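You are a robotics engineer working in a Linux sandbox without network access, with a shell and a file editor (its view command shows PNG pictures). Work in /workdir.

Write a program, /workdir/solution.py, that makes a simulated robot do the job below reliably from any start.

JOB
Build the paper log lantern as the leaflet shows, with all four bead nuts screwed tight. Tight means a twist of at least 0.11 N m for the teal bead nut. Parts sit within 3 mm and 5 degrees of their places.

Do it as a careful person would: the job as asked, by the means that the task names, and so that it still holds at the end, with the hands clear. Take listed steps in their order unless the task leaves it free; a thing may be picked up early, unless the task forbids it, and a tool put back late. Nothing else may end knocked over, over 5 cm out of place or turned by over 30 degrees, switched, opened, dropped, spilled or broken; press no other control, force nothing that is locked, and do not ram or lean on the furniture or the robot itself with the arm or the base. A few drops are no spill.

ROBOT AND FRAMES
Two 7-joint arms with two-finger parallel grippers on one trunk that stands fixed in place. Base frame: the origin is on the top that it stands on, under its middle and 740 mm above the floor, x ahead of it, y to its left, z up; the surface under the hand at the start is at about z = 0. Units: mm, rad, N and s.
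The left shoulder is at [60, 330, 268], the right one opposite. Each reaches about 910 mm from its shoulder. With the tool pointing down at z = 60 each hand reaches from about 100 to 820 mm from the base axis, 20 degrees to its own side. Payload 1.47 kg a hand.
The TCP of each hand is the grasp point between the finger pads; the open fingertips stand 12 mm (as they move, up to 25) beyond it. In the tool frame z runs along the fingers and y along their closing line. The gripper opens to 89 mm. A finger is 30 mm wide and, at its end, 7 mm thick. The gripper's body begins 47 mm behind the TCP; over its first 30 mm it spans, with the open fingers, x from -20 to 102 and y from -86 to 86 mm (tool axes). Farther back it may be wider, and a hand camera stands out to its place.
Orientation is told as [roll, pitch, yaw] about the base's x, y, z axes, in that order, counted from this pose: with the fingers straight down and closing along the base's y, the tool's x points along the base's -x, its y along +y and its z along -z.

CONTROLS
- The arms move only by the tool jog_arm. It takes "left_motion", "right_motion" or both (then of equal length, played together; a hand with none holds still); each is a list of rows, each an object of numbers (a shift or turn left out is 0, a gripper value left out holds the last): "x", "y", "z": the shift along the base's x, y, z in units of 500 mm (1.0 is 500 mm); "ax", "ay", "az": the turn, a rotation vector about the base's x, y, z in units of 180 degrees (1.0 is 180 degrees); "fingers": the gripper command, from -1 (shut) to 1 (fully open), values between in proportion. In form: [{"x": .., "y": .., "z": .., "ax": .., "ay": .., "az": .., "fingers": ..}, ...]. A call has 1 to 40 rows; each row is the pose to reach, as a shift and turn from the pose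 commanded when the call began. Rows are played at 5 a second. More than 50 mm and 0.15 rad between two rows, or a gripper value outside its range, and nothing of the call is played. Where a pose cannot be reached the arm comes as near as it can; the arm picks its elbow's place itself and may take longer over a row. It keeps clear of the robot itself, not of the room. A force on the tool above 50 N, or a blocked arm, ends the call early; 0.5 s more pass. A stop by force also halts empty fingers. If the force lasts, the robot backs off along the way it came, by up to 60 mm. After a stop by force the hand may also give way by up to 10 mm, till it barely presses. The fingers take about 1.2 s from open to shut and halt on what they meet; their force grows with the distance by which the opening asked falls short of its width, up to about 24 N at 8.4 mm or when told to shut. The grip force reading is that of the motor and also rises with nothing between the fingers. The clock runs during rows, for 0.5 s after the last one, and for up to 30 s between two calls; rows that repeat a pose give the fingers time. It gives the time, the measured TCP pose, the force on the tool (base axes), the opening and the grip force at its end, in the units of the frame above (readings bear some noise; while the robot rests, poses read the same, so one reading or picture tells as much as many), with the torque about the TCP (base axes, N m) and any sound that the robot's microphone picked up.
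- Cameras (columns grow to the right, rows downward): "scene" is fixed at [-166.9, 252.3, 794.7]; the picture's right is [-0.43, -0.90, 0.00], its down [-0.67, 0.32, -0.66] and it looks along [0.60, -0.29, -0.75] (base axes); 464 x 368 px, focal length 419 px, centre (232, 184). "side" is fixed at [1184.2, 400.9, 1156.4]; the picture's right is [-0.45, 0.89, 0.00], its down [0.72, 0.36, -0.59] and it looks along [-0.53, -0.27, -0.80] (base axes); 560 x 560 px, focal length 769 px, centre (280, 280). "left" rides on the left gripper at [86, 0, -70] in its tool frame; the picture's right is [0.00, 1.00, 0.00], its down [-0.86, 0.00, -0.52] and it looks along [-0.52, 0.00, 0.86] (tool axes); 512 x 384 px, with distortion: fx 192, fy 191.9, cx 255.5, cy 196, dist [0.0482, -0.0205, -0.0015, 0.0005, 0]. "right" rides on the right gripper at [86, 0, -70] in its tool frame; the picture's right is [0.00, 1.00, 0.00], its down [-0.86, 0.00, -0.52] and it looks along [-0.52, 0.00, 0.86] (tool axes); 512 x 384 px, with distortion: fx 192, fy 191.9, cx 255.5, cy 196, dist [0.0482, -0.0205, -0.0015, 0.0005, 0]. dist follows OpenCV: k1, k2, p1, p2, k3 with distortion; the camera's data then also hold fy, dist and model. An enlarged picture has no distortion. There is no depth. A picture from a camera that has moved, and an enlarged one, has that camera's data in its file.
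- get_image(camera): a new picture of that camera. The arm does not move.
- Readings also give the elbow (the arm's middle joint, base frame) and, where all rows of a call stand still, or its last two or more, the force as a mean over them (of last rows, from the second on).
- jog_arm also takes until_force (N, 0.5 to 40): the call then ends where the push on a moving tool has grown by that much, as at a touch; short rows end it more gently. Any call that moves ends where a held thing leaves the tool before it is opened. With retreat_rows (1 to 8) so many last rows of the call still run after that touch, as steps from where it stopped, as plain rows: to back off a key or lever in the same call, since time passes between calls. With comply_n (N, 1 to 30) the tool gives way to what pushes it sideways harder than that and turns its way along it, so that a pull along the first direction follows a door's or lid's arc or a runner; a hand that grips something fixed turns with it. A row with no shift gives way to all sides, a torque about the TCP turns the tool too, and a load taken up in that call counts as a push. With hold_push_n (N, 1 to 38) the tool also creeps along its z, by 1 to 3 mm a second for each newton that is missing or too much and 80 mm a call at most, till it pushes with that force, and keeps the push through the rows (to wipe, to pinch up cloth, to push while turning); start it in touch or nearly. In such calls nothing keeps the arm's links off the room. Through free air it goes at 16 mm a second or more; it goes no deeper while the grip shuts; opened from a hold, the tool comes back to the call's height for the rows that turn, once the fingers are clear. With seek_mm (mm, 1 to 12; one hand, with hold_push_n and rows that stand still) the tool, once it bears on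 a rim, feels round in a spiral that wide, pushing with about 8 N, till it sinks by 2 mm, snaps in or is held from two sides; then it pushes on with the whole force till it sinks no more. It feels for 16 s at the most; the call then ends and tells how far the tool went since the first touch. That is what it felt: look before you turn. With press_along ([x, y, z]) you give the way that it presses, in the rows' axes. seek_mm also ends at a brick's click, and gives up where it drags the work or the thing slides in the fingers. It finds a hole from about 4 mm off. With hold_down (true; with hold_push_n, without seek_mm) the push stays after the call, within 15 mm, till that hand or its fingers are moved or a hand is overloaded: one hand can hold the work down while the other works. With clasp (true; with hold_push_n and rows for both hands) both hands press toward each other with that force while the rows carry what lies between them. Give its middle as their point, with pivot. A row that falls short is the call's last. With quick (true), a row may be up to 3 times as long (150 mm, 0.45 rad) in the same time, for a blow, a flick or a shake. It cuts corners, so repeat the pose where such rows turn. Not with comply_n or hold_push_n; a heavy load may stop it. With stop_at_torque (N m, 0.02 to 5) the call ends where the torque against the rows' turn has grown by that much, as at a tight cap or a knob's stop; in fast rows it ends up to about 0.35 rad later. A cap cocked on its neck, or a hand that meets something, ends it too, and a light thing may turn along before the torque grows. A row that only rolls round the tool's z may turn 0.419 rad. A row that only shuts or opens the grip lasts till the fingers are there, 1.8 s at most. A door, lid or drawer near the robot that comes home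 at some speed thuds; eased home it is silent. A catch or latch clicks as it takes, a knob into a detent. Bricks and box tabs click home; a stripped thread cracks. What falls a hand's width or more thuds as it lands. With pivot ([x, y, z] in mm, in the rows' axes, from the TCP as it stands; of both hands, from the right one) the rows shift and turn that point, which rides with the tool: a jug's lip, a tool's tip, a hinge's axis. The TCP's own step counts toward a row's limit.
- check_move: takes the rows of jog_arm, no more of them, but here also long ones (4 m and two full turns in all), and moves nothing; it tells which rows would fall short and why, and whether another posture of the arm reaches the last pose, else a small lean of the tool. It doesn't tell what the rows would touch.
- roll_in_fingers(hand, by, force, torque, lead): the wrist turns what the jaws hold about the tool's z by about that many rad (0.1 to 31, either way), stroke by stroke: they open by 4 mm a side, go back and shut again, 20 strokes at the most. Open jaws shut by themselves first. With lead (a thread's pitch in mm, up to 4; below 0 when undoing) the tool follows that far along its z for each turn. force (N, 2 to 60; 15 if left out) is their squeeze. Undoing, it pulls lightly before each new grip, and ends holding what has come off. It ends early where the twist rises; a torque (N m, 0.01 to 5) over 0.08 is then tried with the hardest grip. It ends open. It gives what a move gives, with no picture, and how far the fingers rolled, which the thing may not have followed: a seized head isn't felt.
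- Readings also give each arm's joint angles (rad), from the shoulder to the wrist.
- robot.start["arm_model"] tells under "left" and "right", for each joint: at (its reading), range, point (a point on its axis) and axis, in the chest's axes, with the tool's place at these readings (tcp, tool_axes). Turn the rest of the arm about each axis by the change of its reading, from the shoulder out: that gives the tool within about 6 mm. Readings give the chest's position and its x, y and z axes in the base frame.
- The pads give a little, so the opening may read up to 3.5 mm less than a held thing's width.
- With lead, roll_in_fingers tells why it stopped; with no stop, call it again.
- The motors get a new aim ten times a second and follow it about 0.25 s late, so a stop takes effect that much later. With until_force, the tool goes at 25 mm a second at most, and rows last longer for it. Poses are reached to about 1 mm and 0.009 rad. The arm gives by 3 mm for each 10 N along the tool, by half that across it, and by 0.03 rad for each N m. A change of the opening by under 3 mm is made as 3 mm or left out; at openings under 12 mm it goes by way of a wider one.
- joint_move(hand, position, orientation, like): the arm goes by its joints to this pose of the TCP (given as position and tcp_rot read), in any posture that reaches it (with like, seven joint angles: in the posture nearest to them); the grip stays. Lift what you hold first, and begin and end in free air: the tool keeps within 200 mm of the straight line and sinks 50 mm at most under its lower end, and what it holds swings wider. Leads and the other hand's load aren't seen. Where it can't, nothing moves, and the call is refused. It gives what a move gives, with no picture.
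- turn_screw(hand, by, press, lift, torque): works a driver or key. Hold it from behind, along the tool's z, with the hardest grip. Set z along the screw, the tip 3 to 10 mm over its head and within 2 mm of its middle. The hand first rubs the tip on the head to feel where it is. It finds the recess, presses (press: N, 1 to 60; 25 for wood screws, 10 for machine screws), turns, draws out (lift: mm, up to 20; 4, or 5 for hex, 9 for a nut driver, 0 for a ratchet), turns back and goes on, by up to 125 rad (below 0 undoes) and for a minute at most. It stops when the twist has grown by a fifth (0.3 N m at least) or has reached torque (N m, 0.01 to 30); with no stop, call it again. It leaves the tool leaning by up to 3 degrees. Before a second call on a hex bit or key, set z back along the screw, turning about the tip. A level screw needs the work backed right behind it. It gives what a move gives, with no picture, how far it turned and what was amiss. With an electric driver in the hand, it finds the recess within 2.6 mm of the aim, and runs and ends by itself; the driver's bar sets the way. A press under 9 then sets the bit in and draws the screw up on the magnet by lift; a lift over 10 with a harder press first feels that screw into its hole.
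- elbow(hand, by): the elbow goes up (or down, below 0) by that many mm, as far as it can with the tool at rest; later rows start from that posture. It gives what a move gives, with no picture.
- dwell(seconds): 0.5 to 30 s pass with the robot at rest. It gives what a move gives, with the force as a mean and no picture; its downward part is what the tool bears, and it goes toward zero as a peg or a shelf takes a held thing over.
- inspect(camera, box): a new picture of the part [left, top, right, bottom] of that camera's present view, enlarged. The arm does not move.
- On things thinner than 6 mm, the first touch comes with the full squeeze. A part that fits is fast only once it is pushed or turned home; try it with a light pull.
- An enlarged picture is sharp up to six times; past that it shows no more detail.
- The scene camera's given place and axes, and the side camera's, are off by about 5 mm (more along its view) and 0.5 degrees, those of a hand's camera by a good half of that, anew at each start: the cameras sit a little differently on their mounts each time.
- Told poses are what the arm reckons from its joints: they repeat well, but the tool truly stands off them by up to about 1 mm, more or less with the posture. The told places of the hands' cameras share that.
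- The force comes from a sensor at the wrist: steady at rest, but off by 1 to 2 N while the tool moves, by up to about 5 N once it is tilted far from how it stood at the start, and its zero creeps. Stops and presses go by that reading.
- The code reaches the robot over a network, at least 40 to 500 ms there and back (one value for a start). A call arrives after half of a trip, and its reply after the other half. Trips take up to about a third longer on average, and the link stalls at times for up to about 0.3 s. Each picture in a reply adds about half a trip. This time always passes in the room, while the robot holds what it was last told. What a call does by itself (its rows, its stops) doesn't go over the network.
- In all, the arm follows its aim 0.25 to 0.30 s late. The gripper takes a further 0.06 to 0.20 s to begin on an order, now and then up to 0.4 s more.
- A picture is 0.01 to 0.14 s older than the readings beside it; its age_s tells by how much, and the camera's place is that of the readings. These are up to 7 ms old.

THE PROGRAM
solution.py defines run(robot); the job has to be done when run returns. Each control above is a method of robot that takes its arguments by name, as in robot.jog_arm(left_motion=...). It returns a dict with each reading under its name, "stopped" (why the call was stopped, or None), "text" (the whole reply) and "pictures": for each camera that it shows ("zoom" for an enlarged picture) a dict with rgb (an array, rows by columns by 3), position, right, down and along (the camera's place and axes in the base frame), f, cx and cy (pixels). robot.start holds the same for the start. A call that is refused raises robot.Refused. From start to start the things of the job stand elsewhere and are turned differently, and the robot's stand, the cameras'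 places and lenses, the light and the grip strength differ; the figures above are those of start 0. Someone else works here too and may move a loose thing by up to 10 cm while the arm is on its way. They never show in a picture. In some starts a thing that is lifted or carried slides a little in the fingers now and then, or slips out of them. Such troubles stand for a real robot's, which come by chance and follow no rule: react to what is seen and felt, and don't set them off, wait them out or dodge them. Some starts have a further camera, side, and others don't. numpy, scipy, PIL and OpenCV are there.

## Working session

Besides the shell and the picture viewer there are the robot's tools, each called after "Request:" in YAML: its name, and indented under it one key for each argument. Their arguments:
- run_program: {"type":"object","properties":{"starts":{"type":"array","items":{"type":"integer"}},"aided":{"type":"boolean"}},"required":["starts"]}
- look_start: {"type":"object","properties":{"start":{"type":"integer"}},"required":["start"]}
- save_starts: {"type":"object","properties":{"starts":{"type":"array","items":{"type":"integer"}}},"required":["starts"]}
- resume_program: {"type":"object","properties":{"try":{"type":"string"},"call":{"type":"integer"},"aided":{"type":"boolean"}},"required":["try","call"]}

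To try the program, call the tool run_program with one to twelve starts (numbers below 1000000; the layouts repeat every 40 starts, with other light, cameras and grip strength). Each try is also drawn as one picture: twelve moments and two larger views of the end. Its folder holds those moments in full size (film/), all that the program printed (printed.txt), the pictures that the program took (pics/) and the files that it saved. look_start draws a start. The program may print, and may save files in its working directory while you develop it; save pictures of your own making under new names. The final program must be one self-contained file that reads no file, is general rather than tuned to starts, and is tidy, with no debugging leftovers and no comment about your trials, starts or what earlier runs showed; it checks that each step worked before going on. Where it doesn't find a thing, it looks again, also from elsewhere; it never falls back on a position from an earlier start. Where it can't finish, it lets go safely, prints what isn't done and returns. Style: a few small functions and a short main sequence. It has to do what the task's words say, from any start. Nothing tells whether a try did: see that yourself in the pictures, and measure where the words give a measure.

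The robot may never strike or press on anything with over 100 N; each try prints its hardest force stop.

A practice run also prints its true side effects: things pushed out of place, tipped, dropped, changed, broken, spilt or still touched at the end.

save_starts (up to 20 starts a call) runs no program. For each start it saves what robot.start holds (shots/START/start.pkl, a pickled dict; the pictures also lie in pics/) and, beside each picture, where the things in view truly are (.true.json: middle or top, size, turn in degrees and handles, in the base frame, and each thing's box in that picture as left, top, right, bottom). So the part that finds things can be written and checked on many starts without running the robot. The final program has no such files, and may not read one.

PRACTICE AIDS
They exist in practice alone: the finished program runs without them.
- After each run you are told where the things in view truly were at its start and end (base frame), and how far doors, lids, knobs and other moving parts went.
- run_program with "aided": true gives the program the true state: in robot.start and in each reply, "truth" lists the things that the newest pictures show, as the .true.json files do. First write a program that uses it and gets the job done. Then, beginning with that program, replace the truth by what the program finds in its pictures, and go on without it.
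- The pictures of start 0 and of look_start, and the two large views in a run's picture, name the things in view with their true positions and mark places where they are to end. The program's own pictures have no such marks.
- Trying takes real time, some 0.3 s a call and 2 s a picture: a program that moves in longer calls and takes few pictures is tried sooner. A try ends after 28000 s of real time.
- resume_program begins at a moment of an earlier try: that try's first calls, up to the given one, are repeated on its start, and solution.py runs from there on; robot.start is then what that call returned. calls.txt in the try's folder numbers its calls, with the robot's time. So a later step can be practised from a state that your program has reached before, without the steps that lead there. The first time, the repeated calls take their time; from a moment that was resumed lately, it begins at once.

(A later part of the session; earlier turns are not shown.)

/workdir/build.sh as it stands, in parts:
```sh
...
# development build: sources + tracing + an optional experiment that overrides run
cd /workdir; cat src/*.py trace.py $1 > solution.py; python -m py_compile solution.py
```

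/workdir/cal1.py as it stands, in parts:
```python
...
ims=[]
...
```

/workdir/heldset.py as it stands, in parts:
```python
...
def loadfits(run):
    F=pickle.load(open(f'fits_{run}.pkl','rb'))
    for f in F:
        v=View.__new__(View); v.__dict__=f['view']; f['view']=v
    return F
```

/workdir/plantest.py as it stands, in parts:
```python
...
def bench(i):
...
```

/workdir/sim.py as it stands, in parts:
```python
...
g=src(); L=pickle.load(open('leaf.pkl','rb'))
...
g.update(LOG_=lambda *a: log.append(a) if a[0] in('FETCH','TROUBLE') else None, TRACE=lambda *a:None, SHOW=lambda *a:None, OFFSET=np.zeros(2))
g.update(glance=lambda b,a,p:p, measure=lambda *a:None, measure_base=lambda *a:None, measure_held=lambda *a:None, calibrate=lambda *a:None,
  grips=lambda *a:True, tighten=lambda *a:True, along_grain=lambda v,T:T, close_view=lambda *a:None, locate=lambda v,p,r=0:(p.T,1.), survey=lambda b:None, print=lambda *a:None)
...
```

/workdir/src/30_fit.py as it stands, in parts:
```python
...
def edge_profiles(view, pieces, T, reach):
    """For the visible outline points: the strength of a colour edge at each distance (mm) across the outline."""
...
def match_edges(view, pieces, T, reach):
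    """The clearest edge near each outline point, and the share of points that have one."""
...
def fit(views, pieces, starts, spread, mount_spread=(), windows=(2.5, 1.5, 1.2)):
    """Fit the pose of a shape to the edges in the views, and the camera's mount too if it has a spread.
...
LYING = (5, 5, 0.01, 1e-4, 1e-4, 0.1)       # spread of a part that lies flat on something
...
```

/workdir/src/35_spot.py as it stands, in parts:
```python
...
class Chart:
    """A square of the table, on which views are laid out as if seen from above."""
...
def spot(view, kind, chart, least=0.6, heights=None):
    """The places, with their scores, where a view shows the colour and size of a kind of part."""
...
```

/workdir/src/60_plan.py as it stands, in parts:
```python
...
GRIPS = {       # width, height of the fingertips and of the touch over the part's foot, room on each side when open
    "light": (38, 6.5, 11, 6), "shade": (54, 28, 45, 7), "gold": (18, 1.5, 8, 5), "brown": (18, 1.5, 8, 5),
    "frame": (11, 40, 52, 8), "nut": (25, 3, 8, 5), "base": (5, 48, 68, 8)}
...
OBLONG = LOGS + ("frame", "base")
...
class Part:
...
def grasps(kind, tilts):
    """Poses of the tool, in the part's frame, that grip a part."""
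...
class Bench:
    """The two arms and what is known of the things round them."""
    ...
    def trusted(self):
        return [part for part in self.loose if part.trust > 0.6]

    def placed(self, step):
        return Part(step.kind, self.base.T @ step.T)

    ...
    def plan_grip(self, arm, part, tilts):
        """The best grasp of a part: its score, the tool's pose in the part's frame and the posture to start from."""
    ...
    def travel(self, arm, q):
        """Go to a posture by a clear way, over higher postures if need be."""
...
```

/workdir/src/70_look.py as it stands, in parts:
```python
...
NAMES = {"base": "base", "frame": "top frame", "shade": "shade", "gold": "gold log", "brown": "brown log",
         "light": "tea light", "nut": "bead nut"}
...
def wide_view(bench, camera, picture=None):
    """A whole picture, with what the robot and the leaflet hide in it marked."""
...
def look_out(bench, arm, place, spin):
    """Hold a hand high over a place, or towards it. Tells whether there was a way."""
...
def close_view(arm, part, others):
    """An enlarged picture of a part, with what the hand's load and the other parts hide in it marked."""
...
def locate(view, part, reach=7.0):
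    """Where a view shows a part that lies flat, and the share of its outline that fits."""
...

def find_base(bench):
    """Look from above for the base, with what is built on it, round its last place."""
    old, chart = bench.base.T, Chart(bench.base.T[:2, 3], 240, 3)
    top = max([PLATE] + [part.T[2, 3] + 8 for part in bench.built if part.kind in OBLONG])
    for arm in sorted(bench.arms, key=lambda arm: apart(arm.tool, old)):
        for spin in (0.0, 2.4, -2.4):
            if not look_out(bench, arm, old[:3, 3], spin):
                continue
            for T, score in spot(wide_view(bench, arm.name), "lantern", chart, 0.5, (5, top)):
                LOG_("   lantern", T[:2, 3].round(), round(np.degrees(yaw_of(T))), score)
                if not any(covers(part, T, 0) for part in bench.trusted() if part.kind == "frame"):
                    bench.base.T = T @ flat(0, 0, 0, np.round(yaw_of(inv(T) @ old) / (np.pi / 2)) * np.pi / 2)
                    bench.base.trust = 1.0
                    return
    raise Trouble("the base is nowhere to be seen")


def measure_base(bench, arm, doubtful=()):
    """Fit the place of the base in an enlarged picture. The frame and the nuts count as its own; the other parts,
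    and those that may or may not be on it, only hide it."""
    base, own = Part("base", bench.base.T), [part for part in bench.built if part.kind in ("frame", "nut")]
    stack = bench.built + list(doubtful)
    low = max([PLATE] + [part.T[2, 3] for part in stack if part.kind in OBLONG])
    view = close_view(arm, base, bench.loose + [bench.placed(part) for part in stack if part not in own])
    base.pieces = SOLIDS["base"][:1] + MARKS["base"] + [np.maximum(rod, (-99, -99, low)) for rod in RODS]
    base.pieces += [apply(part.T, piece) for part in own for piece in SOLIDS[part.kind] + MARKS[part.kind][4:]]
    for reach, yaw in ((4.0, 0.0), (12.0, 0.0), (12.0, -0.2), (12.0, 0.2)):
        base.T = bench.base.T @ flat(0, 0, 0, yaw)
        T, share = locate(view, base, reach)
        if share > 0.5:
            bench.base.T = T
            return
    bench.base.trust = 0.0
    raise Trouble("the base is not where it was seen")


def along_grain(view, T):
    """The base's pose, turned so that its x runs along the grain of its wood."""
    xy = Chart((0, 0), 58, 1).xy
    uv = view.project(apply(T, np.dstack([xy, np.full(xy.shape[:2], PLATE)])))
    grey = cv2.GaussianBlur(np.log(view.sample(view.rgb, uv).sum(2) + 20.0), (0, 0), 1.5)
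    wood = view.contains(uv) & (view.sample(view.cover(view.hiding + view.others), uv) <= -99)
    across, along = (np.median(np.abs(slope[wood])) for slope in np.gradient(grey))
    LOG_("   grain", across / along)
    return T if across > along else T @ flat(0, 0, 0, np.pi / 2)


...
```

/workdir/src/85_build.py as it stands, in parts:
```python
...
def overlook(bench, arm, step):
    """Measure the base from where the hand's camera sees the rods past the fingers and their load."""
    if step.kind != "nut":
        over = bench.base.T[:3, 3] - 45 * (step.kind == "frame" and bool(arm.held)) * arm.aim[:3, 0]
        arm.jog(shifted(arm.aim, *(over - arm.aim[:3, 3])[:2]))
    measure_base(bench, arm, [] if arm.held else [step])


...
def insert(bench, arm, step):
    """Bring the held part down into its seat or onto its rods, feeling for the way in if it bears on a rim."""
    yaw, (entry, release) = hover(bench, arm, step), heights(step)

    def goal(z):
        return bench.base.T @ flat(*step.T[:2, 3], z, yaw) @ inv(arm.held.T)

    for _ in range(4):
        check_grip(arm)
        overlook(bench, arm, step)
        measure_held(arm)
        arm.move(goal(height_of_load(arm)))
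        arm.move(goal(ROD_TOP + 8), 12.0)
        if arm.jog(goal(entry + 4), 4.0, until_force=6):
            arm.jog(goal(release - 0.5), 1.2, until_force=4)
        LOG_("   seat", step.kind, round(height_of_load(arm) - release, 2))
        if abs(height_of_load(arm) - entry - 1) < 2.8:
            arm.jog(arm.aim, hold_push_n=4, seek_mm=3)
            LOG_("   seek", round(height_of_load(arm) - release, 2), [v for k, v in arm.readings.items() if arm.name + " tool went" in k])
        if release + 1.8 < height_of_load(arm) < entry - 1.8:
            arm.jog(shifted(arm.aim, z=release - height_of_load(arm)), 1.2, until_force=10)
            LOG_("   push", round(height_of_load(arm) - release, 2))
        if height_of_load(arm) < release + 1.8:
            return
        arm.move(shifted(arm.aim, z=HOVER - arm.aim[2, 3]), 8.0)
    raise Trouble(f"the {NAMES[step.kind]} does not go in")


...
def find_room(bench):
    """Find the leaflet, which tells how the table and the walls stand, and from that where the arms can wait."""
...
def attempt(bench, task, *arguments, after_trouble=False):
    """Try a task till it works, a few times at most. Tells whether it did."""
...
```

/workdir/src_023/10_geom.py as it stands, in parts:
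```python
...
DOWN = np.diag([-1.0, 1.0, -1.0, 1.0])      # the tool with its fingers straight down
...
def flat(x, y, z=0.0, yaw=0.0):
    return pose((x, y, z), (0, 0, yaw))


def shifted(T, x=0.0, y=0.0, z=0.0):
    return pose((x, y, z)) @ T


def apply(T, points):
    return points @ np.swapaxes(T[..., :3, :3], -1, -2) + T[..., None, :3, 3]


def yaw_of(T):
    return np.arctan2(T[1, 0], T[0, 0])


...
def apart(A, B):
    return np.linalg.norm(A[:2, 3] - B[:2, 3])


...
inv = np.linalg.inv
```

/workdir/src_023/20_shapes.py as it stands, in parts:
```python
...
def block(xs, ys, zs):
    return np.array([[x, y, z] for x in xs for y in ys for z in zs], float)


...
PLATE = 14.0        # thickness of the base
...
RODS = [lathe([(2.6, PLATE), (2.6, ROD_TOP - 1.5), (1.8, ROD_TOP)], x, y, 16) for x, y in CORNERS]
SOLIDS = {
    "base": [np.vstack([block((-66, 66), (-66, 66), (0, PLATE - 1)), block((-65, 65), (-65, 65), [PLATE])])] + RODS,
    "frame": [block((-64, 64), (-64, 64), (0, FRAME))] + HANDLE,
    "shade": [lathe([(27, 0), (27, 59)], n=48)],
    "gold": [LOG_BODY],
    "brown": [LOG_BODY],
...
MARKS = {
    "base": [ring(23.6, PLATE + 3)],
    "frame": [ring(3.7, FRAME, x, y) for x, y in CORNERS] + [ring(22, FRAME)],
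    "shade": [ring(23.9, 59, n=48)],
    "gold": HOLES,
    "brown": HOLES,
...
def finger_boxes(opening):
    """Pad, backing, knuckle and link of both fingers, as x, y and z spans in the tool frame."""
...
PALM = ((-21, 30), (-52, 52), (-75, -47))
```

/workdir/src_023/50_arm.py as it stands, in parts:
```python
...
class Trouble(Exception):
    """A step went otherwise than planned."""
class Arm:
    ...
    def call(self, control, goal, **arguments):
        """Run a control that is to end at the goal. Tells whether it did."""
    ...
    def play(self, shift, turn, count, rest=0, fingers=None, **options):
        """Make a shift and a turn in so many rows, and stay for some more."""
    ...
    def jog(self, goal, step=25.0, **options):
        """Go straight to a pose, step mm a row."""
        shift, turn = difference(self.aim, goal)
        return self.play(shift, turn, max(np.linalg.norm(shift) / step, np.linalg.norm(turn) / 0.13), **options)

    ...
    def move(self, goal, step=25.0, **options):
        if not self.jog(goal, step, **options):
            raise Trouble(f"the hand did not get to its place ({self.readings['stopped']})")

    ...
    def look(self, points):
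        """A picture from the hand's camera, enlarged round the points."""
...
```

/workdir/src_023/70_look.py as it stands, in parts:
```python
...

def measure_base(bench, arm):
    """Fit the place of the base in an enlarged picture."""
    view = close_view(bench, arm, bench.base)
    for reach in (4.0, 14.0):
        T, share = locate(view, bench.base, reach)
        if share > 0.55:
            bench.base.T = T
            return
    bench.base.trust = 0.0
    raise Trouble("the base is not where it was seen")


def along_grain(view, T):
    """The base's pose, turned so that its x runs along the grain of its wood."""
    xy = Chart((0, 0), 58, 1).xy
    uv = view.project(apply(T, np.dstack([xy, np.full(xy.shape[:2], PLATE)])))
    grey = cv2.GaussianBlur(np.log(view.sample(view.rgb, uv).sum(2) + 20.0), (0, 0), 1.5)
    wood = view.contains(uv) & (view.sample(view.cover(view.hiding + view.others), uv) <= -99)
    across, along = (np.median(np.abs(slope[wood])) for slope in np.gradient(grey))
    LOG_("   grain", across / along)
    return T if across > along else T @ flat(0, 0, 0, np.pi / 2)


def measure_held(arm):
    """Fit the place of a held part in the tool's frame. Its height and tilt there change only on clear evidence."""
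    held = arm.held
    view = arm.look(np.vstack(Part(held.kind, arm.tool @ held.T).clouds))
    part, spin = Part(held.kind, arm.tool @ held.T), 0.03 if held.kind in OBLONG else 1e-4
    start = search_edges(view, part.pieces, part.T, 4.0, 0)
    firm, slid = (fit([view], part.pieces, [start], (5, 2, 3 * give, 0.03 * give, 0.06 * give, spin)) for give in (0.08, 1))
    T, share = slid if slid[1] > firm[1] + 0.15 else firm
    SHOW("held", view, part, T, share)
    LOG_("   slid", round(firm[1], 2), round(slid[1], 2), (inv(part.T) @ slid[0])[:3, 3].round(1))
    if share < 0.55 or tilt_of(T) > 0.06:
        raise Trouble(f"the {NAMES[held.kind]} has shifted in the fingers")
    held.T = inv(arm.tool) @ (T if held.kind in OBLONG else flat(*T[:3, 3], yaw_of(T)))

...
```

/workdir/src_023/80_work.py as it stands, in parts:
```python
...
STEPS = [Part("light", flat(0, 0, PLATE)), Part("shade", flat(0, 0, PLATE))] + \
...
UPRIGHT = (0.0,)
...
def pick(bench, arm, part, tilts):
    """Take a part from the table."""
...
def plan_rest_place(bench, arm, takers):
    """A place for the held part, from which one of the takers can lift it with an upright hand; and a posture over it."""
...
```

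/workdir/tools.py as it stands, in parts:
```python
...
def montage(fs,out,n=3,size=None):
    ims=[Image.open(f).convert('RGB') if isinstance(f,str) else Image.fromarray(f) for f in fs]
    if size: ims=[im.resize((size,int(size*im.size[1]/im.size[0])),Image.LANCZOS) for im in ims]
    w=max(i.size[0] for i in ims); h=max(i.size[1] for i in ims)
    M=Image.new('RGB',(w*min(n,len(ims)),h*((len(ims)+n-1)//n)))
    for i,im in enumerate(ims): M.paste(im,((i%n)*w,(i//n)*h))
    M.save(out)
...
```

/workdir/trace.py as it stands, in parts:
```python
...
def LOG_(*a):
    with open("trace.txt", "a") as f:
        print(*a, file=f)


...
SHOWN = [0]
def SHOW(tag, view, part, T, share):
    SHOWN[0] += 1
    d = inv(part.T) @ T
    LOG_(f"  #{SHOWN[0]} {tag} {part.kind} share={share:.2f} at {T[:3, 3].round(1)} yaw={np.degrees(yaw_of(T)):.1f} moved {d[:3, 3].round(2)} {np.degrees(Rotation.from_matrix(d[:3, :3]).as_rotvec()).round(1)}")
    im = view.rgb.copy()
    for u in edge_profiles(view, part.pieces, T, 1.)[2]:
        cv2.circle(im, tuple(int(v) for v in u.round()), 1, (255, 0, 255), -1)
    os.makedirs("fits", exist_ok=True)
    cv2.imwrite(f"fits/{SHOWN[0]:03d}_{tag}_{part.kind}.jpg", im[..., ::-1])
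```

```bash
cd /workdir && python - <<'E'
def sub(f,a,b,n=1):
    s=open('src/'+f).read(); assert a in s,(f,a); open('src/'+f,'w').write(s.replace(a,b) if n==0 else s.replace(a,b,n))
s=open('src/70_look.py').read()
a=s.index('def find_base'); b=s.index('def along_grain')
s=s[:a]+'''def measure_base(bench, arm):
    """Fit the place of the base in an enlarged picture; tells whether it was there. The frame and the nuts count as
    its own. The other parts only hide it, and so does the next one unless it is in the hand."""
    base, own = Part("base", bench.base.T), [part for part in bench.built if part.kind in ("frame", "nut")]
    stack = STEPS[:len(bench.built) + (not arm.held)]
    low = max([PLATE] + [part.T[2, 3] for part in stack if part.kind in OBLONG])
    view = close_view(arm, base, bench.loose + [bench.placed(part) for part in stack if part not in own])
    base.pieces = SOLIDS["base"][:1] + MARKS["base"] + [np.maximum(rod, (-99, -99, low)) for rod in RODS]
    base.pieces += [apply(part.T, piece) for part in own for piece in SOLIDS[part.kind] + MARKS[part.kind][4:]]
    for reach, yaw in ((4.0, 0.0), (12.0, 0.0), (12.0, -0.2), (12.0, 0.2), (20.0, 0.0)):
        base.T = bench.base.T @ flat(0, 0, 0, yaw)
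        T, share = locate(view, base, reach)
        if share > 0.5:
            bench.base.T = T
            break
    bench.base.trust = float(share > 0.5)
    return share > 0.5


def find_base(bench):
    """Look from above for the base, with what is built on it, round its last place."""
    old, chart = bench.base.T, Chart(bench.base.T[:2, 3], 240, 3)
    top = max([PLATE] + [part.T[2, 3] + 8 for part in bench.built if part.kind in OBLONG])
    for arm in sorted(bench.arms, key=lambda arm: apart(arm.tool, old)):
        for spin in (0.0, 2.4, -2.4):
            if look_out(bench, arm, old[:3, 3], spin):
                for T, score in spot(wide_view(bench, arm.name), "lantern", chart, 0.5, (5, top)):
                    LOG_("   lantern", T[:2, 3].round(), round(np.degrees(yaw_of(T))), score)
                    bench.base.T = T @ flat(0, 0, 0, np.round(yaw_of(inv(T) @ old) / (np.pi / 2)) * np.pi / 2)
                    if measure_base(bench, arm):
                        return
                bench.base.T = old
    raise Trouble("the base is nowhere to be seen")


'''+s[b:]
open('src/70_look.py','w').write(s)
sub('85_build.py','''    measure_base(bench, arm, [] if arm.held else [step])''','''    if not measure_base(bench, arm):
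        raise Trouble("the base is not where it was seen")''')
s=open('sim.py').read().replace("measure_base=lambda *a:None","measure_base=lambda *a:True"); open('sim.py','w').write(s)
E
cat > t4.py <<'E'
from heldset import *
g['SHOW']=lambda *a:None; g['LOG_']=lambda *a:None
class B: pass
for run in sys.argv[1:]:
  tr=open(f'runs/{run}/trace.txt').read().split('\n'); F={f['n']:f for f in loadfits(run)}
  nb=0; out=run[9:]+': '; w=0; last=None
  for k,l in enumerate(tr):
    m=re.search(r' w=([\d.]+)/([\d.]+)',l)
    if m: w,ff=float(m[1]),float(m[2])
    if l.startswith('   CONFIRM') and float(l.split()[3])>.45 and l.split()[2]=='0' and float(l.split()[4])<3.5:
        nxt=[x for x in tr[k+1:] if not x.startswith('  [')][:1]
        if nxt and nxt[0].startswith('FETCH') and STEPS[nb].kind==l.split()[1]: nb+=1
    m=re.match(r'  #(\d+) locate base',l)
    if not m or int(m[1])<7 or nb>=15: continue
    f=F[int(m[1])]; v=f['view']
    if last is not None and last.shape==v.rgb.shape and (last==v.rgb).all(): continue
    last=v.rgb
    if f['share']<.45: continue
    b=B(); b.built=STEPS[:nb]; b.loose=[]; b.base=Part('base',f['T']); b.placed=lambda s:Part(s.kind,b.base.T@s.T)
    a=B(); a.tool=f['tool']; kind=STEPS[nb].kind
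    a.held=Part(kind,inv(grasps(kind,UPRIGHT)[0])) if ff>4 else None
    v.hiding=[apply(a.tool,block(*s)) for s in finger_boxes(w)+[PALM]]; a.look=lambda p:v
    sh=[]; g['SHOW']=lambda t,v,p,T,s:sh.append(s)
    ok=measure_base(b,a)
    out+=f"{nb}{'h' if a.held else ''}:{f['share']*100:.0f}>{sh[-1]*100:.0f}{'' if len(sh)==1 else '!'}({apart(b.base.T,f['T']):.1f}) "
  print(out,'\n')
E
python t4.py 023_start48 023_start41 023_start43 023_start44
```

```text
48: 0h:86>86(0.0) 0:54>80(1.9) 0h:94>78(0.1) 0:86>87(0.0) 0h:84>74(0.0) 0:75>71(0.0) 0h:79>66(0.0) 0:67>61(0.0) 0h:89>66(0.1) 0:78>66(0.1) 0h:85>63(0.0) 0:81>66(0.1) 0h:81>52(0.0) 0:67>48!(0.0) 0h:73>47!(0.0) 0:61>45!(0.0) 0h:78>44!(0.0) 0:68>48!(0.0) 0h:78>44!(0.0) 0:58>32!(0.0) 0h:84>27!(0.0) 0:59>21!(0.0) 0h:68>29!(0.0) 0:62>21!(0.0) 0h:72>27!(0.0) 0:54>20!(0.0)  

41: 0:82>82(0.1) 0h:90>91(0.0) 0:89>91(0.1) 0h:86>75(0.1) 0:80>79(0.1) 0h:89>76(0.0) 0:80>72(0.0) 0h:86>68(0.1) 0:76>63(0.1) 0h:84>67(0.1) 0:73>62(0.1) 0h:84>62(0.0) 0:71>56(0.1) 0h:79>56(0.1) 0:72>50!(0.0) 0h:77>47!(0.0) 0:58>39!(0.0) 0h:75>46!(0.0) 0:66>51(0.1) 0h:75>44!(0.0) 0:53>32!(0.0) 0:54>26!(0.0) 0:54>33!(0.0) 0:60>32!(0.0) 0h:59>28!(0.0) 0:67>20!(0.0) 0h:71>25!(0.0) 0:63>21!(0.0) 0h:72>17!(0.0) 0:66>20!(0.0) 0:79>23!(0.0) 0h:73>22!(0.0) 0:60>15!(0.0) 0:72>23!(0.0) 0:69>23!(0.0) 0:72>18!(0.0) 0:72>21!(0.0) 0:70>20!(0.0) 0:67>22!(0.0)  

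43: 0h:93>94(0.0) 0:93>96(0.0) 0h:85>68(0.1) 0:79>77(0.1) 0h:84>71(0.1) 0:75>70(0.1) 0h:80>64(0.1) 0:66>59(0.0) 0h:67>58(0.2) 0:67>54(0.2) 0h:77>58(0.1) 0:73>61(0.1) 0h:71>51(0.1) 0:57>49!(0.0) 0h:63>39!(0.0) 0:57>45!(0.0) 0h:51>46!(0.0) 0h:58>44!(0.0) 0:63>37!(0.0) 0h:74>40!(0.0) 0:60>28!(0.0) 0h:62>28!(0.0) 0:62>19!(0.0) 0h:75>24!(0.0) 0:60>23!(0.0) 0h:63>24!(0.0) 0:60>26!(0.0) 0h:70>22!(0.0) 0:57>24!(0.0) 0h:68>26!(0.0) 0:58>26!(0.0) 0:48>27!(0.0) 0:59>30!(0.0) 0:47>26!(0.0) 0:54>26!(0.0)  

44: 0h:77>78(0.0) 0:76>77(0.1) 0h:85>70(0.1) 0:73>73(0.0) 0h:83>72(0.0) 0:72>68(0.1) 0h:79>66(0.0) 0:71>67(0.1) 0h:77>64(0.1) 0:66>59(0.1) 0h:84>67(0.1) 0:76>65(0.0) 0h:74>55(0.1) 0:62>49!(0.0) 0h:73>45!(0.0) 0:59>44!(0.0) 0h:70>45!(0.0) 0:64>43!(0.0) 0h:67>44!(0.0) 0:61>42!(0.0) 0h:72>22!(0.0) 0:61>20!(0.0) 0h:61>29!(0.0) 0:47>33!(0.0) 0:59>30!(0.0) 0:65>26!(0.0) 0h:78>29!(0.0) 0:58>30!(0.0) 0h:73>30!(0.0) 0:56>23!(0.0) 0h:76>25!(0.0) 0:45>31!(0.0) 0:57>33!(0.0) 0:65>30!(0.0)  
```

```bash
cd /workdir && sed -i "s/if not x.startswith('  \[')\]\[:1\]/if not x.startswith(('  [','   grain'))][:1]/" t4.py && python t4.py 023_start48 023_start41 023_start43 023_start44 023_start46
```

```text
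48: 0h:86>86(0.0) 0:54>80(1.9) 1h:94>95(0.1) 1:86>95(0.0) 2h:84>84(0.0) 2:75>81(0.0) 3h:79>78(0.0) 3:67>71(0.0) 4h:89>88(0.1) 4:78>82(0.0) 5h:85>86(0.1) 5:81>86(0.0) 6h:81>79(0.0) 6:67>71(0.0) 7h:73>70(0.1) 7:61>68(0.1) 8h:78>76(0.0) 8:68>77(0.0) 9h:78>76(0.0) 9:58>67(0.2) 10h:84>72(0.1) 10:59>65(0.2) 11h:68>68(0.2) 11:62>70(0.2) 12h:72>62(0.2) 12:54>53(0.3)  

41: 0:82>82(0.1) 0h:90>91(0.0) 0:89>91(0.1) 1h:86>89(0.1) 1:80>89(0.1) 2h:89>88(0.0) 2:80>83(0.0) 3h:86>86(0.1) 3:76>81(0.1) 4h:84>86(0.0) 4:73>79(0.1) 5h:84>82(0.1) 5:71>78(0.0) 6h:79>77(0.0) 6:72>78(0.0) 7h:77>75(0.1) 7:58>67(0.1) 8h:75>77(0.0) 8:66>77(0.1) 9h:75>78(0.1) 9:53>61(0.1) 9:54>64(0.2) 9:54>59(0.2) 9:60>65(0.1) 10h:59>64(0.3) 10:67>68(0.4) 11h:71>67(0.1) 11:63>70(0.0) 12h:72>61(0.2) 12:66>66(0.2) 13:79>63(0.2) 13h:73>61(0.2) 13:60>67(0.1) 13:72>66(0.2) 13:69>68(0.3) 13:72>66(0.3) 13:72>66(0.2) 13:70>65(0.3) 13:67>64(0.2)  

43: 0h:93>94(0.0) 0:93>96(0.0) 1h:85>85(0.1) 1:79>85(0.1) 2h:84>83(0.1) 2:75>77(0.0) 3h:80>80(0.0) 3:66>70(0.0) 4h:67>72(0.2) 4:67>73(0.0) 5h:77>78(0.1) 5:73>75(0.0) 6h:71>73(0.1) 6:57>63(0.2) 7h:63>64(0.1) 7:57>63(0.2) 8h:51>63(0.4) 8h:58>63(0.5) 8:63>65(0.4) 9h:74>65(0.3) 9:60>64(0.1) 10h:62>66(0.3) 10:62>65(0.7) 11h:75>73(0.1) 11:60>68(0.2) 12h:63>52(0.3) 12:60>66(0.0) 13h:70>67(0.1) 13:57>68(0.1) 14h:68>63(0.1) 14:58>68(0.4) 14:48>67(0.3) 14:59>71(0.4) 14:47>67(0.3) 14:54>68(0.3)  

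44: 0h:77>78(0.0) 0:76>77(0.1) 1h:85>86(0.0) 1:73>82(0.0) 2h:83>83(0.1) 2:72>77(0.0) 3h:79>80(0.0) 3:71>76(0.0) 4h:77>79(0.1) 4:66>73(0.2) 5h:84>81(0.0) 5:76>79(0.0) 6h:74>79(0.1) 6:62>68(0.1) 7h:73>66(0.3) 7:59>68(0.1) 8h:70>70(0.1) 8:64>66(0.2) 9h:67>63(0.1) 9:61>63(0.1) 10h:72>66(0.3) 10:61>57(0.4) 11h:61>61(0.2) 11:47>57(0.1) 11:59>67(0.1) 11:65>73(0.2) 12h:78>69(0.0) 12:58>65(0.3) 13h:73>67(0.1) 13:56>68(0.1) 14h:76>66(0.2) 14:45>63(0.3) 14:57>60(0.5) 14:65>67(0.3)  

46: 0h:89>88(0.0) 0:88>87(0.0) 1h:78>78(0.0) 1:74>79(0.1) 2h:87>88(0.0) 2:80>84(0.1) 3h:87>87(0.1) 3:78>80(0.1) 4h:67>68(0.1) 4:63>68(0.0) 5h:68>68(0.0) 5:65>67(0.0) 6h:89>87(0.0) 6:81>87(0.1) 7h:78>81(0.0) 7:63>75(0.1) 8h:68>68(0.4) 8:61>69(0.1) 9h:67>69(0.1) 9:64>72(0.1) 10h:81>72(0.1) 10:65>71(0.1) 11h:69>68(0.2) 12h:70>60(0.0) 12:66>70(0.1) 13h:69>60(0.0) 13:48>57(0.2) 13:53>58(0.3) 13:48>57(0.5)  
```

```bash
cd /workdir && python - <<'E'
s=open('t4.py').read()
s=s.replace("""    ok=measure_base(b,a)
""","""    ok=measure_base(b,a); T0=b.base.T; good=sh[-1]
    if nb<6: continue
    if good<.6 and len(ims)<6:
        P=[]; g['SHOW']=lambda t,v,p,T,s:P.append((p,T)); measure_base(b,a); im=v.rgb.copy()
        for u in edge_profiles(v,P[0][0].pieces,P[0][1],1.)[2]: cv2.circle(im,tuple(int(x) for x in u.round()),1,(255,0,0),-1)
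        for u in match_edges(v,P[0][0].pieces,P[0][1],1.2)[2]: cv2.circle(im,tuple(int(x) for x in u.round()),1,(0,0,255),-1)
        ims.append(im)
    for d,r in ((3,.03),(8,.1),(12,.25),(40,.3)):
        an=rng.random()*6.3; b.base.T=T0@flat(d*np.cos(an),d*np.sin(an),0,r*rng.choice([-1,1])); P=[]; g['SHOW']=lambda t,v,p,T,s:P.append((s,apart(T,T0)+66*abs(yaw_of(inv(T)@T0))))
        ok=measure_base(b,a); st.setdefault(d,[]).append((ok,P[-1][1]<1.5)); wrong+=[(round(s,2),round(e,1),nb) for s,e in P if e>2]
    continue
""").replace("class B: pass","class B: pass\nims=[]; st={}; wrong=[]; rng=np.random.default_rng(0)").replace("  print(out,'\\n')","")
s+="""
for d,x in st.items(): x=np.array(x); print(d,len(x),'right',(x[:,0]&x[:,1]).mean(),'false',(x[:,0]&~x[:,1]).mean())
print(str(sorted(wrong)[::-1][:25]).replace('np.float64',''))
montage(ims,'pics/m.png',3,520)
"""
open('t5.py','w').write(s)
E
time python t5.py 023_start48 023_start43 023_start44 023_start46
```

```text
3 76 right 0.9736842105263158 false 0.02631578947368421
8 76 right 0.8289473684210527 false 0.14473684210526316
12 76 right 0.7763157894736842 false 0.07894736842105263
40 76 right 0.0 false 0.02631578947368421
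[((0.63), (3.0), 6), ((0.61), (20.1), 10), ((0.61), (6.8), 10), ((0.6), (12.6), 10), ((0.57), (4.6), 8), ((0.55), (10.1), 6), ((0.55), (6.7), 10), ((0.54), (22.4), 10), ((0.53), (16.2), 10), ((0.52), (87.9), 7), ((0.52), (32.0), 6), ((0.52), (15.4), 6), ((0.52), (12.1), 7), ((0.51), (97.0), 6), ((0.51), (8.0), 6), ((0.51), (7.3), 8), ((0.5), (18.3), 6), ((0.5), (12.6), 10), ((0.5), (9.1), 9), ((0.5), (7.7), 8), ((0.5), (6.0), 7), ((0.49), (25.0), 7), ((0.49), (10.5), 10), ((0.48), (34.3), 10), ((0.48), (22.1), 9)]
real	4m55.066s
user	5m23.444s
sys	1m4.666s
```

View /workdir/pics/m.png

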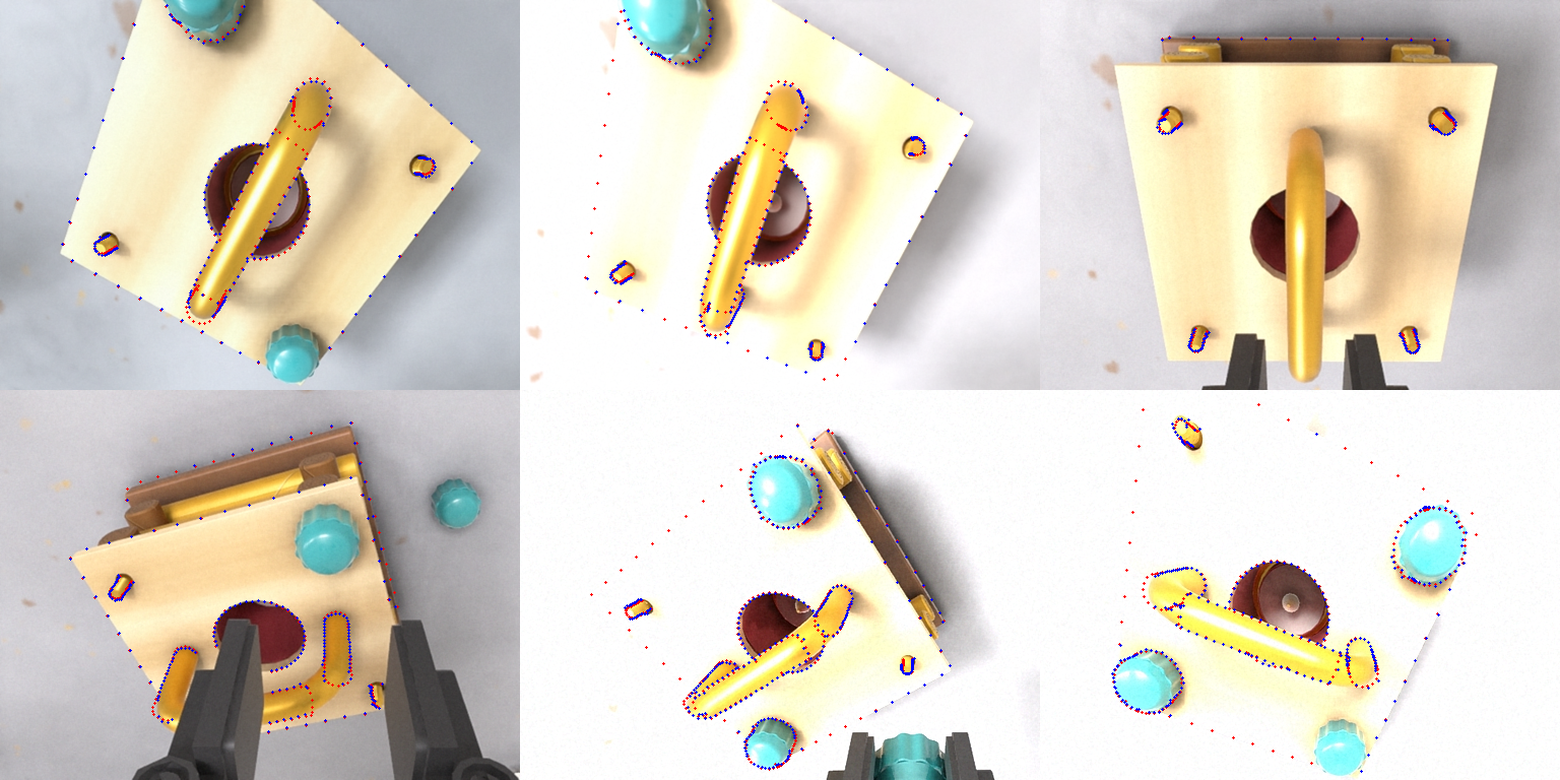

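```bash
cd /workdir && python - <<'E'
s=open('src/70_look.py').read()
a=s.index('def measure_base'); b=s.index('def find_base')
s=s[:a]+'''def lantern_edges(stack, shown):
    """The pieces, in the base's frame, of the base under a stack and of the parts shown on it."""
    low = max([PLATE] + [part.T[2, 3] for part in stack if part.kind in OBLONG])
    return SOLIDS["base"][:1] + MARKS["base"] + [np.maximum(rod, (-99, -99, low)) for rod in RODS] + \\
        [apply(part.T, piece) for part in shown for piece in SOLIDS[part.kind] + MARKS[part.kind][4:]]


def measure_base(bench, arm):
    """Fit the place of the base in an enlarged picture, first with all that is on it, then by what has no play.
    Unless the next part is in the hand, it may be on it too. Tells whether the base was there."""
    base, stack = Part("base", bench.base.T), STEPS[:len(bench.built) + (not arm.held)]
    view = close_view(arm, base, bench.loose + [bench.placed(part) for part in stack[:1] + stack[len(bench.built):]])
    base.pieces, fits = lantern_edges(stack, bench.built[1:]), []
    for reach, yaw in ((4.0, 0.0), (12.0, 0.0), (12.0, -0.2), (12.0, 0.2), (20.0, 0.0)):
        base.T = bench.base.T @ flat(0, 0, 0, yaw)
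        fits.append(locate(view, base, reach))
        if fits[0][1] > 0.45 and apart(fits[0][0], bench.base.T) < 2:
            break
    T, share = max(fits, key=lambda found: found[1])
    bench.base.trust = float(share > 0.42)
    if bench.base.trust:
        view.others += [cloud for part in bench.built[:10] for cloud in Part(part.kind, T @ part.T).clouds]
        T = fit([view], lantern_edges(stack, bench.built[10:]), [T], LYING, windows=(1.5, 1.2))[0]
        bench.base.T = flat(T[0, 3], T[1, 3], 0, yaw_of(T))
    return bench.base.trust


'''+s[b:]
open('src/70_look.py','w').write(s)
s=open('t5.py').read()
s=s.replace("    if nb<6: continue","    goods.append((nb,good,apart(T0,f['T'])))\n    if nb<4 or rng.random()<.3: continue").replace("ims=[];","goods=[]; ims=[];").replace("good<.6 and","good<.5 and")
s=s.replace("st.setdefault(d,[]).append((ok,P[-1][1]<1.5))","st.setdefault(d,[]).append((bool(ok),apart(b.base.T,T0)+66*abs(yaw_of(inv(b.base.T)@T0))<1.5))").replace("if e>2]","if e>4]")
s=s.replace("montage(ims,'pics/m.png',3,520)","G=np.array(goods)\nfor k in range(15): print(k,G[G[:,0]==k,1].min().round(2),G[G[:,0]==k,1].mean().round(2),G[G[:,0]==k,2].max().round(1),end=' | ')\nif ims: montage(ims,'pics/m.png',3,520)")
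open('t5.py','w').write(s)
E
export OMP_NUM_THREADS=1; (python t5.py 023_start48 023_start43 > o1.txt &  python t5.py 023_start44 023_start46 >o2.txt; wait); cat o1.txt; echo; cat o2.txt
```

```text
Still running in the background as job /tmp/bash_jobs.1000/15d252e6f4ad (pid 6907).
```

```bash
cat /tmp/bash_jobs.1000/15d252e6f4ad/stdout; tail -3 /tmp/bash_jobs.1000/15d252e6f4ad/stderr
```

```text
3 38 right 1.0 false 0.0
8 38 right 1.0 false 0.0
12 38 right 0.9473684210526315 false 0.0
40 38 right 0.0 false 0.07894736842105263
[((0.51), (5.8), 4), ((0.49), (6.0), 4), ((0.48), (32.7), 10), ((0.47), (6.2), 9), ((0.46), (5.6), 4), ((0.46), (4.3), 6), ((0.45), (7.3), 10), ((0.45), (5.7), 4), ((0.44), (37.9), 7), ((0.44), (10.1), 6), ((0.44), (6.8), 6), ((0.44), (5.6), 7), ((0.44), (4.1), 9), ((0.43), (7.7), 10), ((0.43), (6.4), 4), ((0.43), (6.1), 5), ((0.43), (6.0), 8), ((0.43), (5.7), 5), ((0.43), (4.1), 9), ((0.42), (59.3), 10), ((0.42), (6.5), 6), ((0.42), (6.2), 4), ((0.42), (5.8), 7), ((0.41), (15.9), 4), ((0.41), (10.7), 6)]
0 0.8 0.89 1.9 | 1 0.85 0.9 0.1 | 2 0.8 0.82 0.1 | 3 0.72 0.77 0.2 | 4 0.63 0.69 0.2 | 5 0.73 0.75 0.1 | 6 0.65 0.7 0.3 | 7 0.66 0.68 0.8 | 8 0.63 0.67 0.3 | 9 0.66 0.71 0.3 | 10 0.62 0.68 0.7 | 11 0.65 0.66 0.2 | 12 0.52 0.58 0.3 | 13 0.67 0.68 0.1 | 14 0.63 0.66 0.4 | 
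3 40 right 1.0 false 0.0
8 40 right 1.0 false 0.0
12 40 right 0.975 false 0.025
40 40 right 0.0 false 0.0
[((0.51), (4.1), 11), ((0.5), (6.2), 4), ((0.49), (6.1), 8), ((0.48), (5.3), 5), ((0.48), (4.2), 4), ((0.47), (7.7), 10), ((0.47), (7.1), 10), ((0.47), (5.9), 8), ((0.45), (7.5), 5), ((0.45), (6.1), 8), ((0.45), (5.7), 9), ((0.44), (7.6), 6), ((0.44), (6.3), 4), ((0.44), (6.0), 6), ((0.44), (5.0), 12), ((0.44), (4.8), 11), ((0.44), (4.4), 5), ((0.43), (8.1), 4), ((0.43), (5.8), 9), ((0.42), (10.3), 5), ((0.42), (9.5), 11), ((0.42), (7.2), 9), ((0.42), (5.8), 10), ((0.42), (4.8), 4), ((0.42), (4.7), 9)]
0 0.77 0.83 0.1 | 1 0.78 0.81 0.1 | 2 0.76 0.82 0.1 | 3 0.78 0.81 0.4 | 4 0.7 0.73 0.3 | 5 0.7 0.78 0.4 | 6 0.71 0.78 0.1 | 7 0.7 0.72 0.3 | 8 0.63 0.67 0.4 | 9 0.56 0.63 0.2 | 10 0.56 0.63 0.4 | 11 0.53 0.61 0.6 | 12 0.61 0.66 0.2 | 13 0.56 0.58 0.5 | 14 0.59 0.64 0.5 | 
```

```bash
cd /workdir && python - <<'E'
def sub(f,a,b,n=1):
    s=open('src/'+f).read(); assert a in s,(f,a); open('src/'+f,'w').write(s.replace(a,b) if n==0 else s.replace(a,b,n))
sub('70_look.py','fits[0][1] > 0.45 and','fits[0][1] > 0.55 and')
sub('70_look.py','float(share > 0.42)','float(share > (0.4 if apart(T, bench.base.T) < 2.5 else 0.48))')
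sub('85_build.py','''    raise Trouble(f"the {NAMES[step.kind]} does not go in")''','''    bench.base.trust = 0.0
    raise Trouble(f"the {NAMES[step.kind]} does not go in")''')
s=open('trace.py').read()
s=s.replace('''    os.makedirs("fits", exist_ok=True)
''','''    os.makedirs("fits", exist_ok=True)
    import pickle
    pickle.dump(dict(tag=tag, kind=part.kind, T0=part.T, T=T, share=share, pieces=part.pieces, view={**view.__dict__, "rgb": cv2.imencode(".jpg", view.rgb[..., ::-1], [1, 97])[1]}), open(f"fits/{SHOWN[0]:03d}.pkl", "wb"))
''')
s+='''

_recover = recover
def recover(bench):
    for arm in bench.arms:
        if arm.aim[2, 3] < 400:
            truth = bench.robot.get_image(camera=arm.name).get("truth")
            if truth:
                LOG_("   TRUTH", [(t["name"][-9:], t.get("centre"), t.get("yaw"), t.get("tilt")) for t in truth if t.get("tilt") or np.hypot(*(t.get("centre", [0, 0])[:2] - arm.aim[:2, 3])) < 200])
    _recover(bench)
'''
open('trace.py','w').write(s)
E
cat > exp_drop.py <<'E'


_run = run
def run(robot):
    start = int(os.getcwd().split("start")[-1])
    if start < 1000:
        return _run(robot)
    bench = Bench(robot); find_room(bench); attempt(bench, prepare)
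    rng = np.random.default_rng(start)
    names = {"gold": "gold", "brown": "brown", "nut": "nut", "light": "light", "shade": "shade", "frame": "frame"}
    todo = [(k, h, v) for k in ("nut", "gold", "light", "shade", "nut", "brown", "frame") for h, v in ((60, 20), (150, 20), (150, 45))]
    for kind, h, v in todo:
        try:
            plans = [(plan[0] + 5 * (np.abs(arm.q - arm.resting)[:6].max() > 0.1), arm, part) for part in bench.trusted() if part.kind == kind
                     for arm in bench.arms for plan in [bench.plan_grip(arm, part, UPRIGHT)] if plan]
            if not plans:
                continue
            _, arm, part = max(plans, key=lambda p: p[0])
            pick(bench, arm, part, UPRIGHT)
            part, q = plan_rest_place(bench, arm, [arm])
            bench.travel(arm, q)
            a = rng.random() * 6.3; d = np.array([np.cos(a), np.sin(a), 0]) * v
            goal = shifted(part.T @ inv(arm.held.T), *(-2.2 * d[:2]), 150)
            arm.move(goal); arm.jog(shifted(goal, z=h - 150), 10.0, until_force=4)
            rows = [dict(x=d[0] * k / 500, y=d[1] * k / 500) for k in (1, 2, 3, 4, 4)]
            rows[2]["fingers"] = (GRIPS[kind][0] + 6) / 44.35 - 1
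            arm.call("jog_arm", arm.aim, **{arm.name + "_motion": rows}); arm.held = None
            arm.jog(shifted(part.T @ flat(0, 0, 200, yaw_of(inv(part.T) @ arm.aim @ DOWN)) @ DOWN))
            truth = robot.get_image(camera=arm.name)["truth"] + robot.get_image(camera="scene")["truth"]
            known = [p.T[:2, 3] for p in bench.loose if p.kind == kind]
            ts = [t for t in truth if names[kind] in t["name"] and all(np.hypot(*(t["centre"][:2] - k)) > 12 for k in known)]
            t = min(ts, key=lambda t: np.hypot(*(t["centre"][:2] - part.T[:2, 3])), default=None)
            LOG_("DROP", kind, h, v * 5, t and (np.round(t["centre"][:2] - part.T[:2, 3]).tolist(), t["centre"][2], t["size"], t["tilt"]))
            if t:
                new = Part(kind, flat(*t["centre"][:2], 0, np.radians(t["yaw"]))); new.trust = 0.5 if t["tilt"] else 1.0
                if not t["tilt"]:
                    bench.loose.append(new)
                else:
                    arm.look(np.vstack(new.clouds))
        except Trouble as trouble:
            LOG_("TROUBLE", trouble)
            try:
                recover(bench)
            except Trouble as trouble:
                LOG_("TROUBLE", trouble)
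E
./build.sh exp_drop.py; export OMP_NUM_THREADS=1; (python sim.py '[14,2]' > o1.txt & python sim.py '[24,3]' > o2.txt; wait); cat o1.txt o2.txt
```

```text
14 OK lllLlllRrRrrllllrl base [519. 106.] False [] 380 64 []
2 OK LrrrrrrLrLrrrrrrrr base [ 291. -268.] [ 414. -710.] [] 422 76 []
24 OK rlllllLlRrrllllLlLl base [499. 119.] False [] 370 49 []
3 OK llllllrRrrrrrrll base [450.  28.] False [] 333 35 []
```

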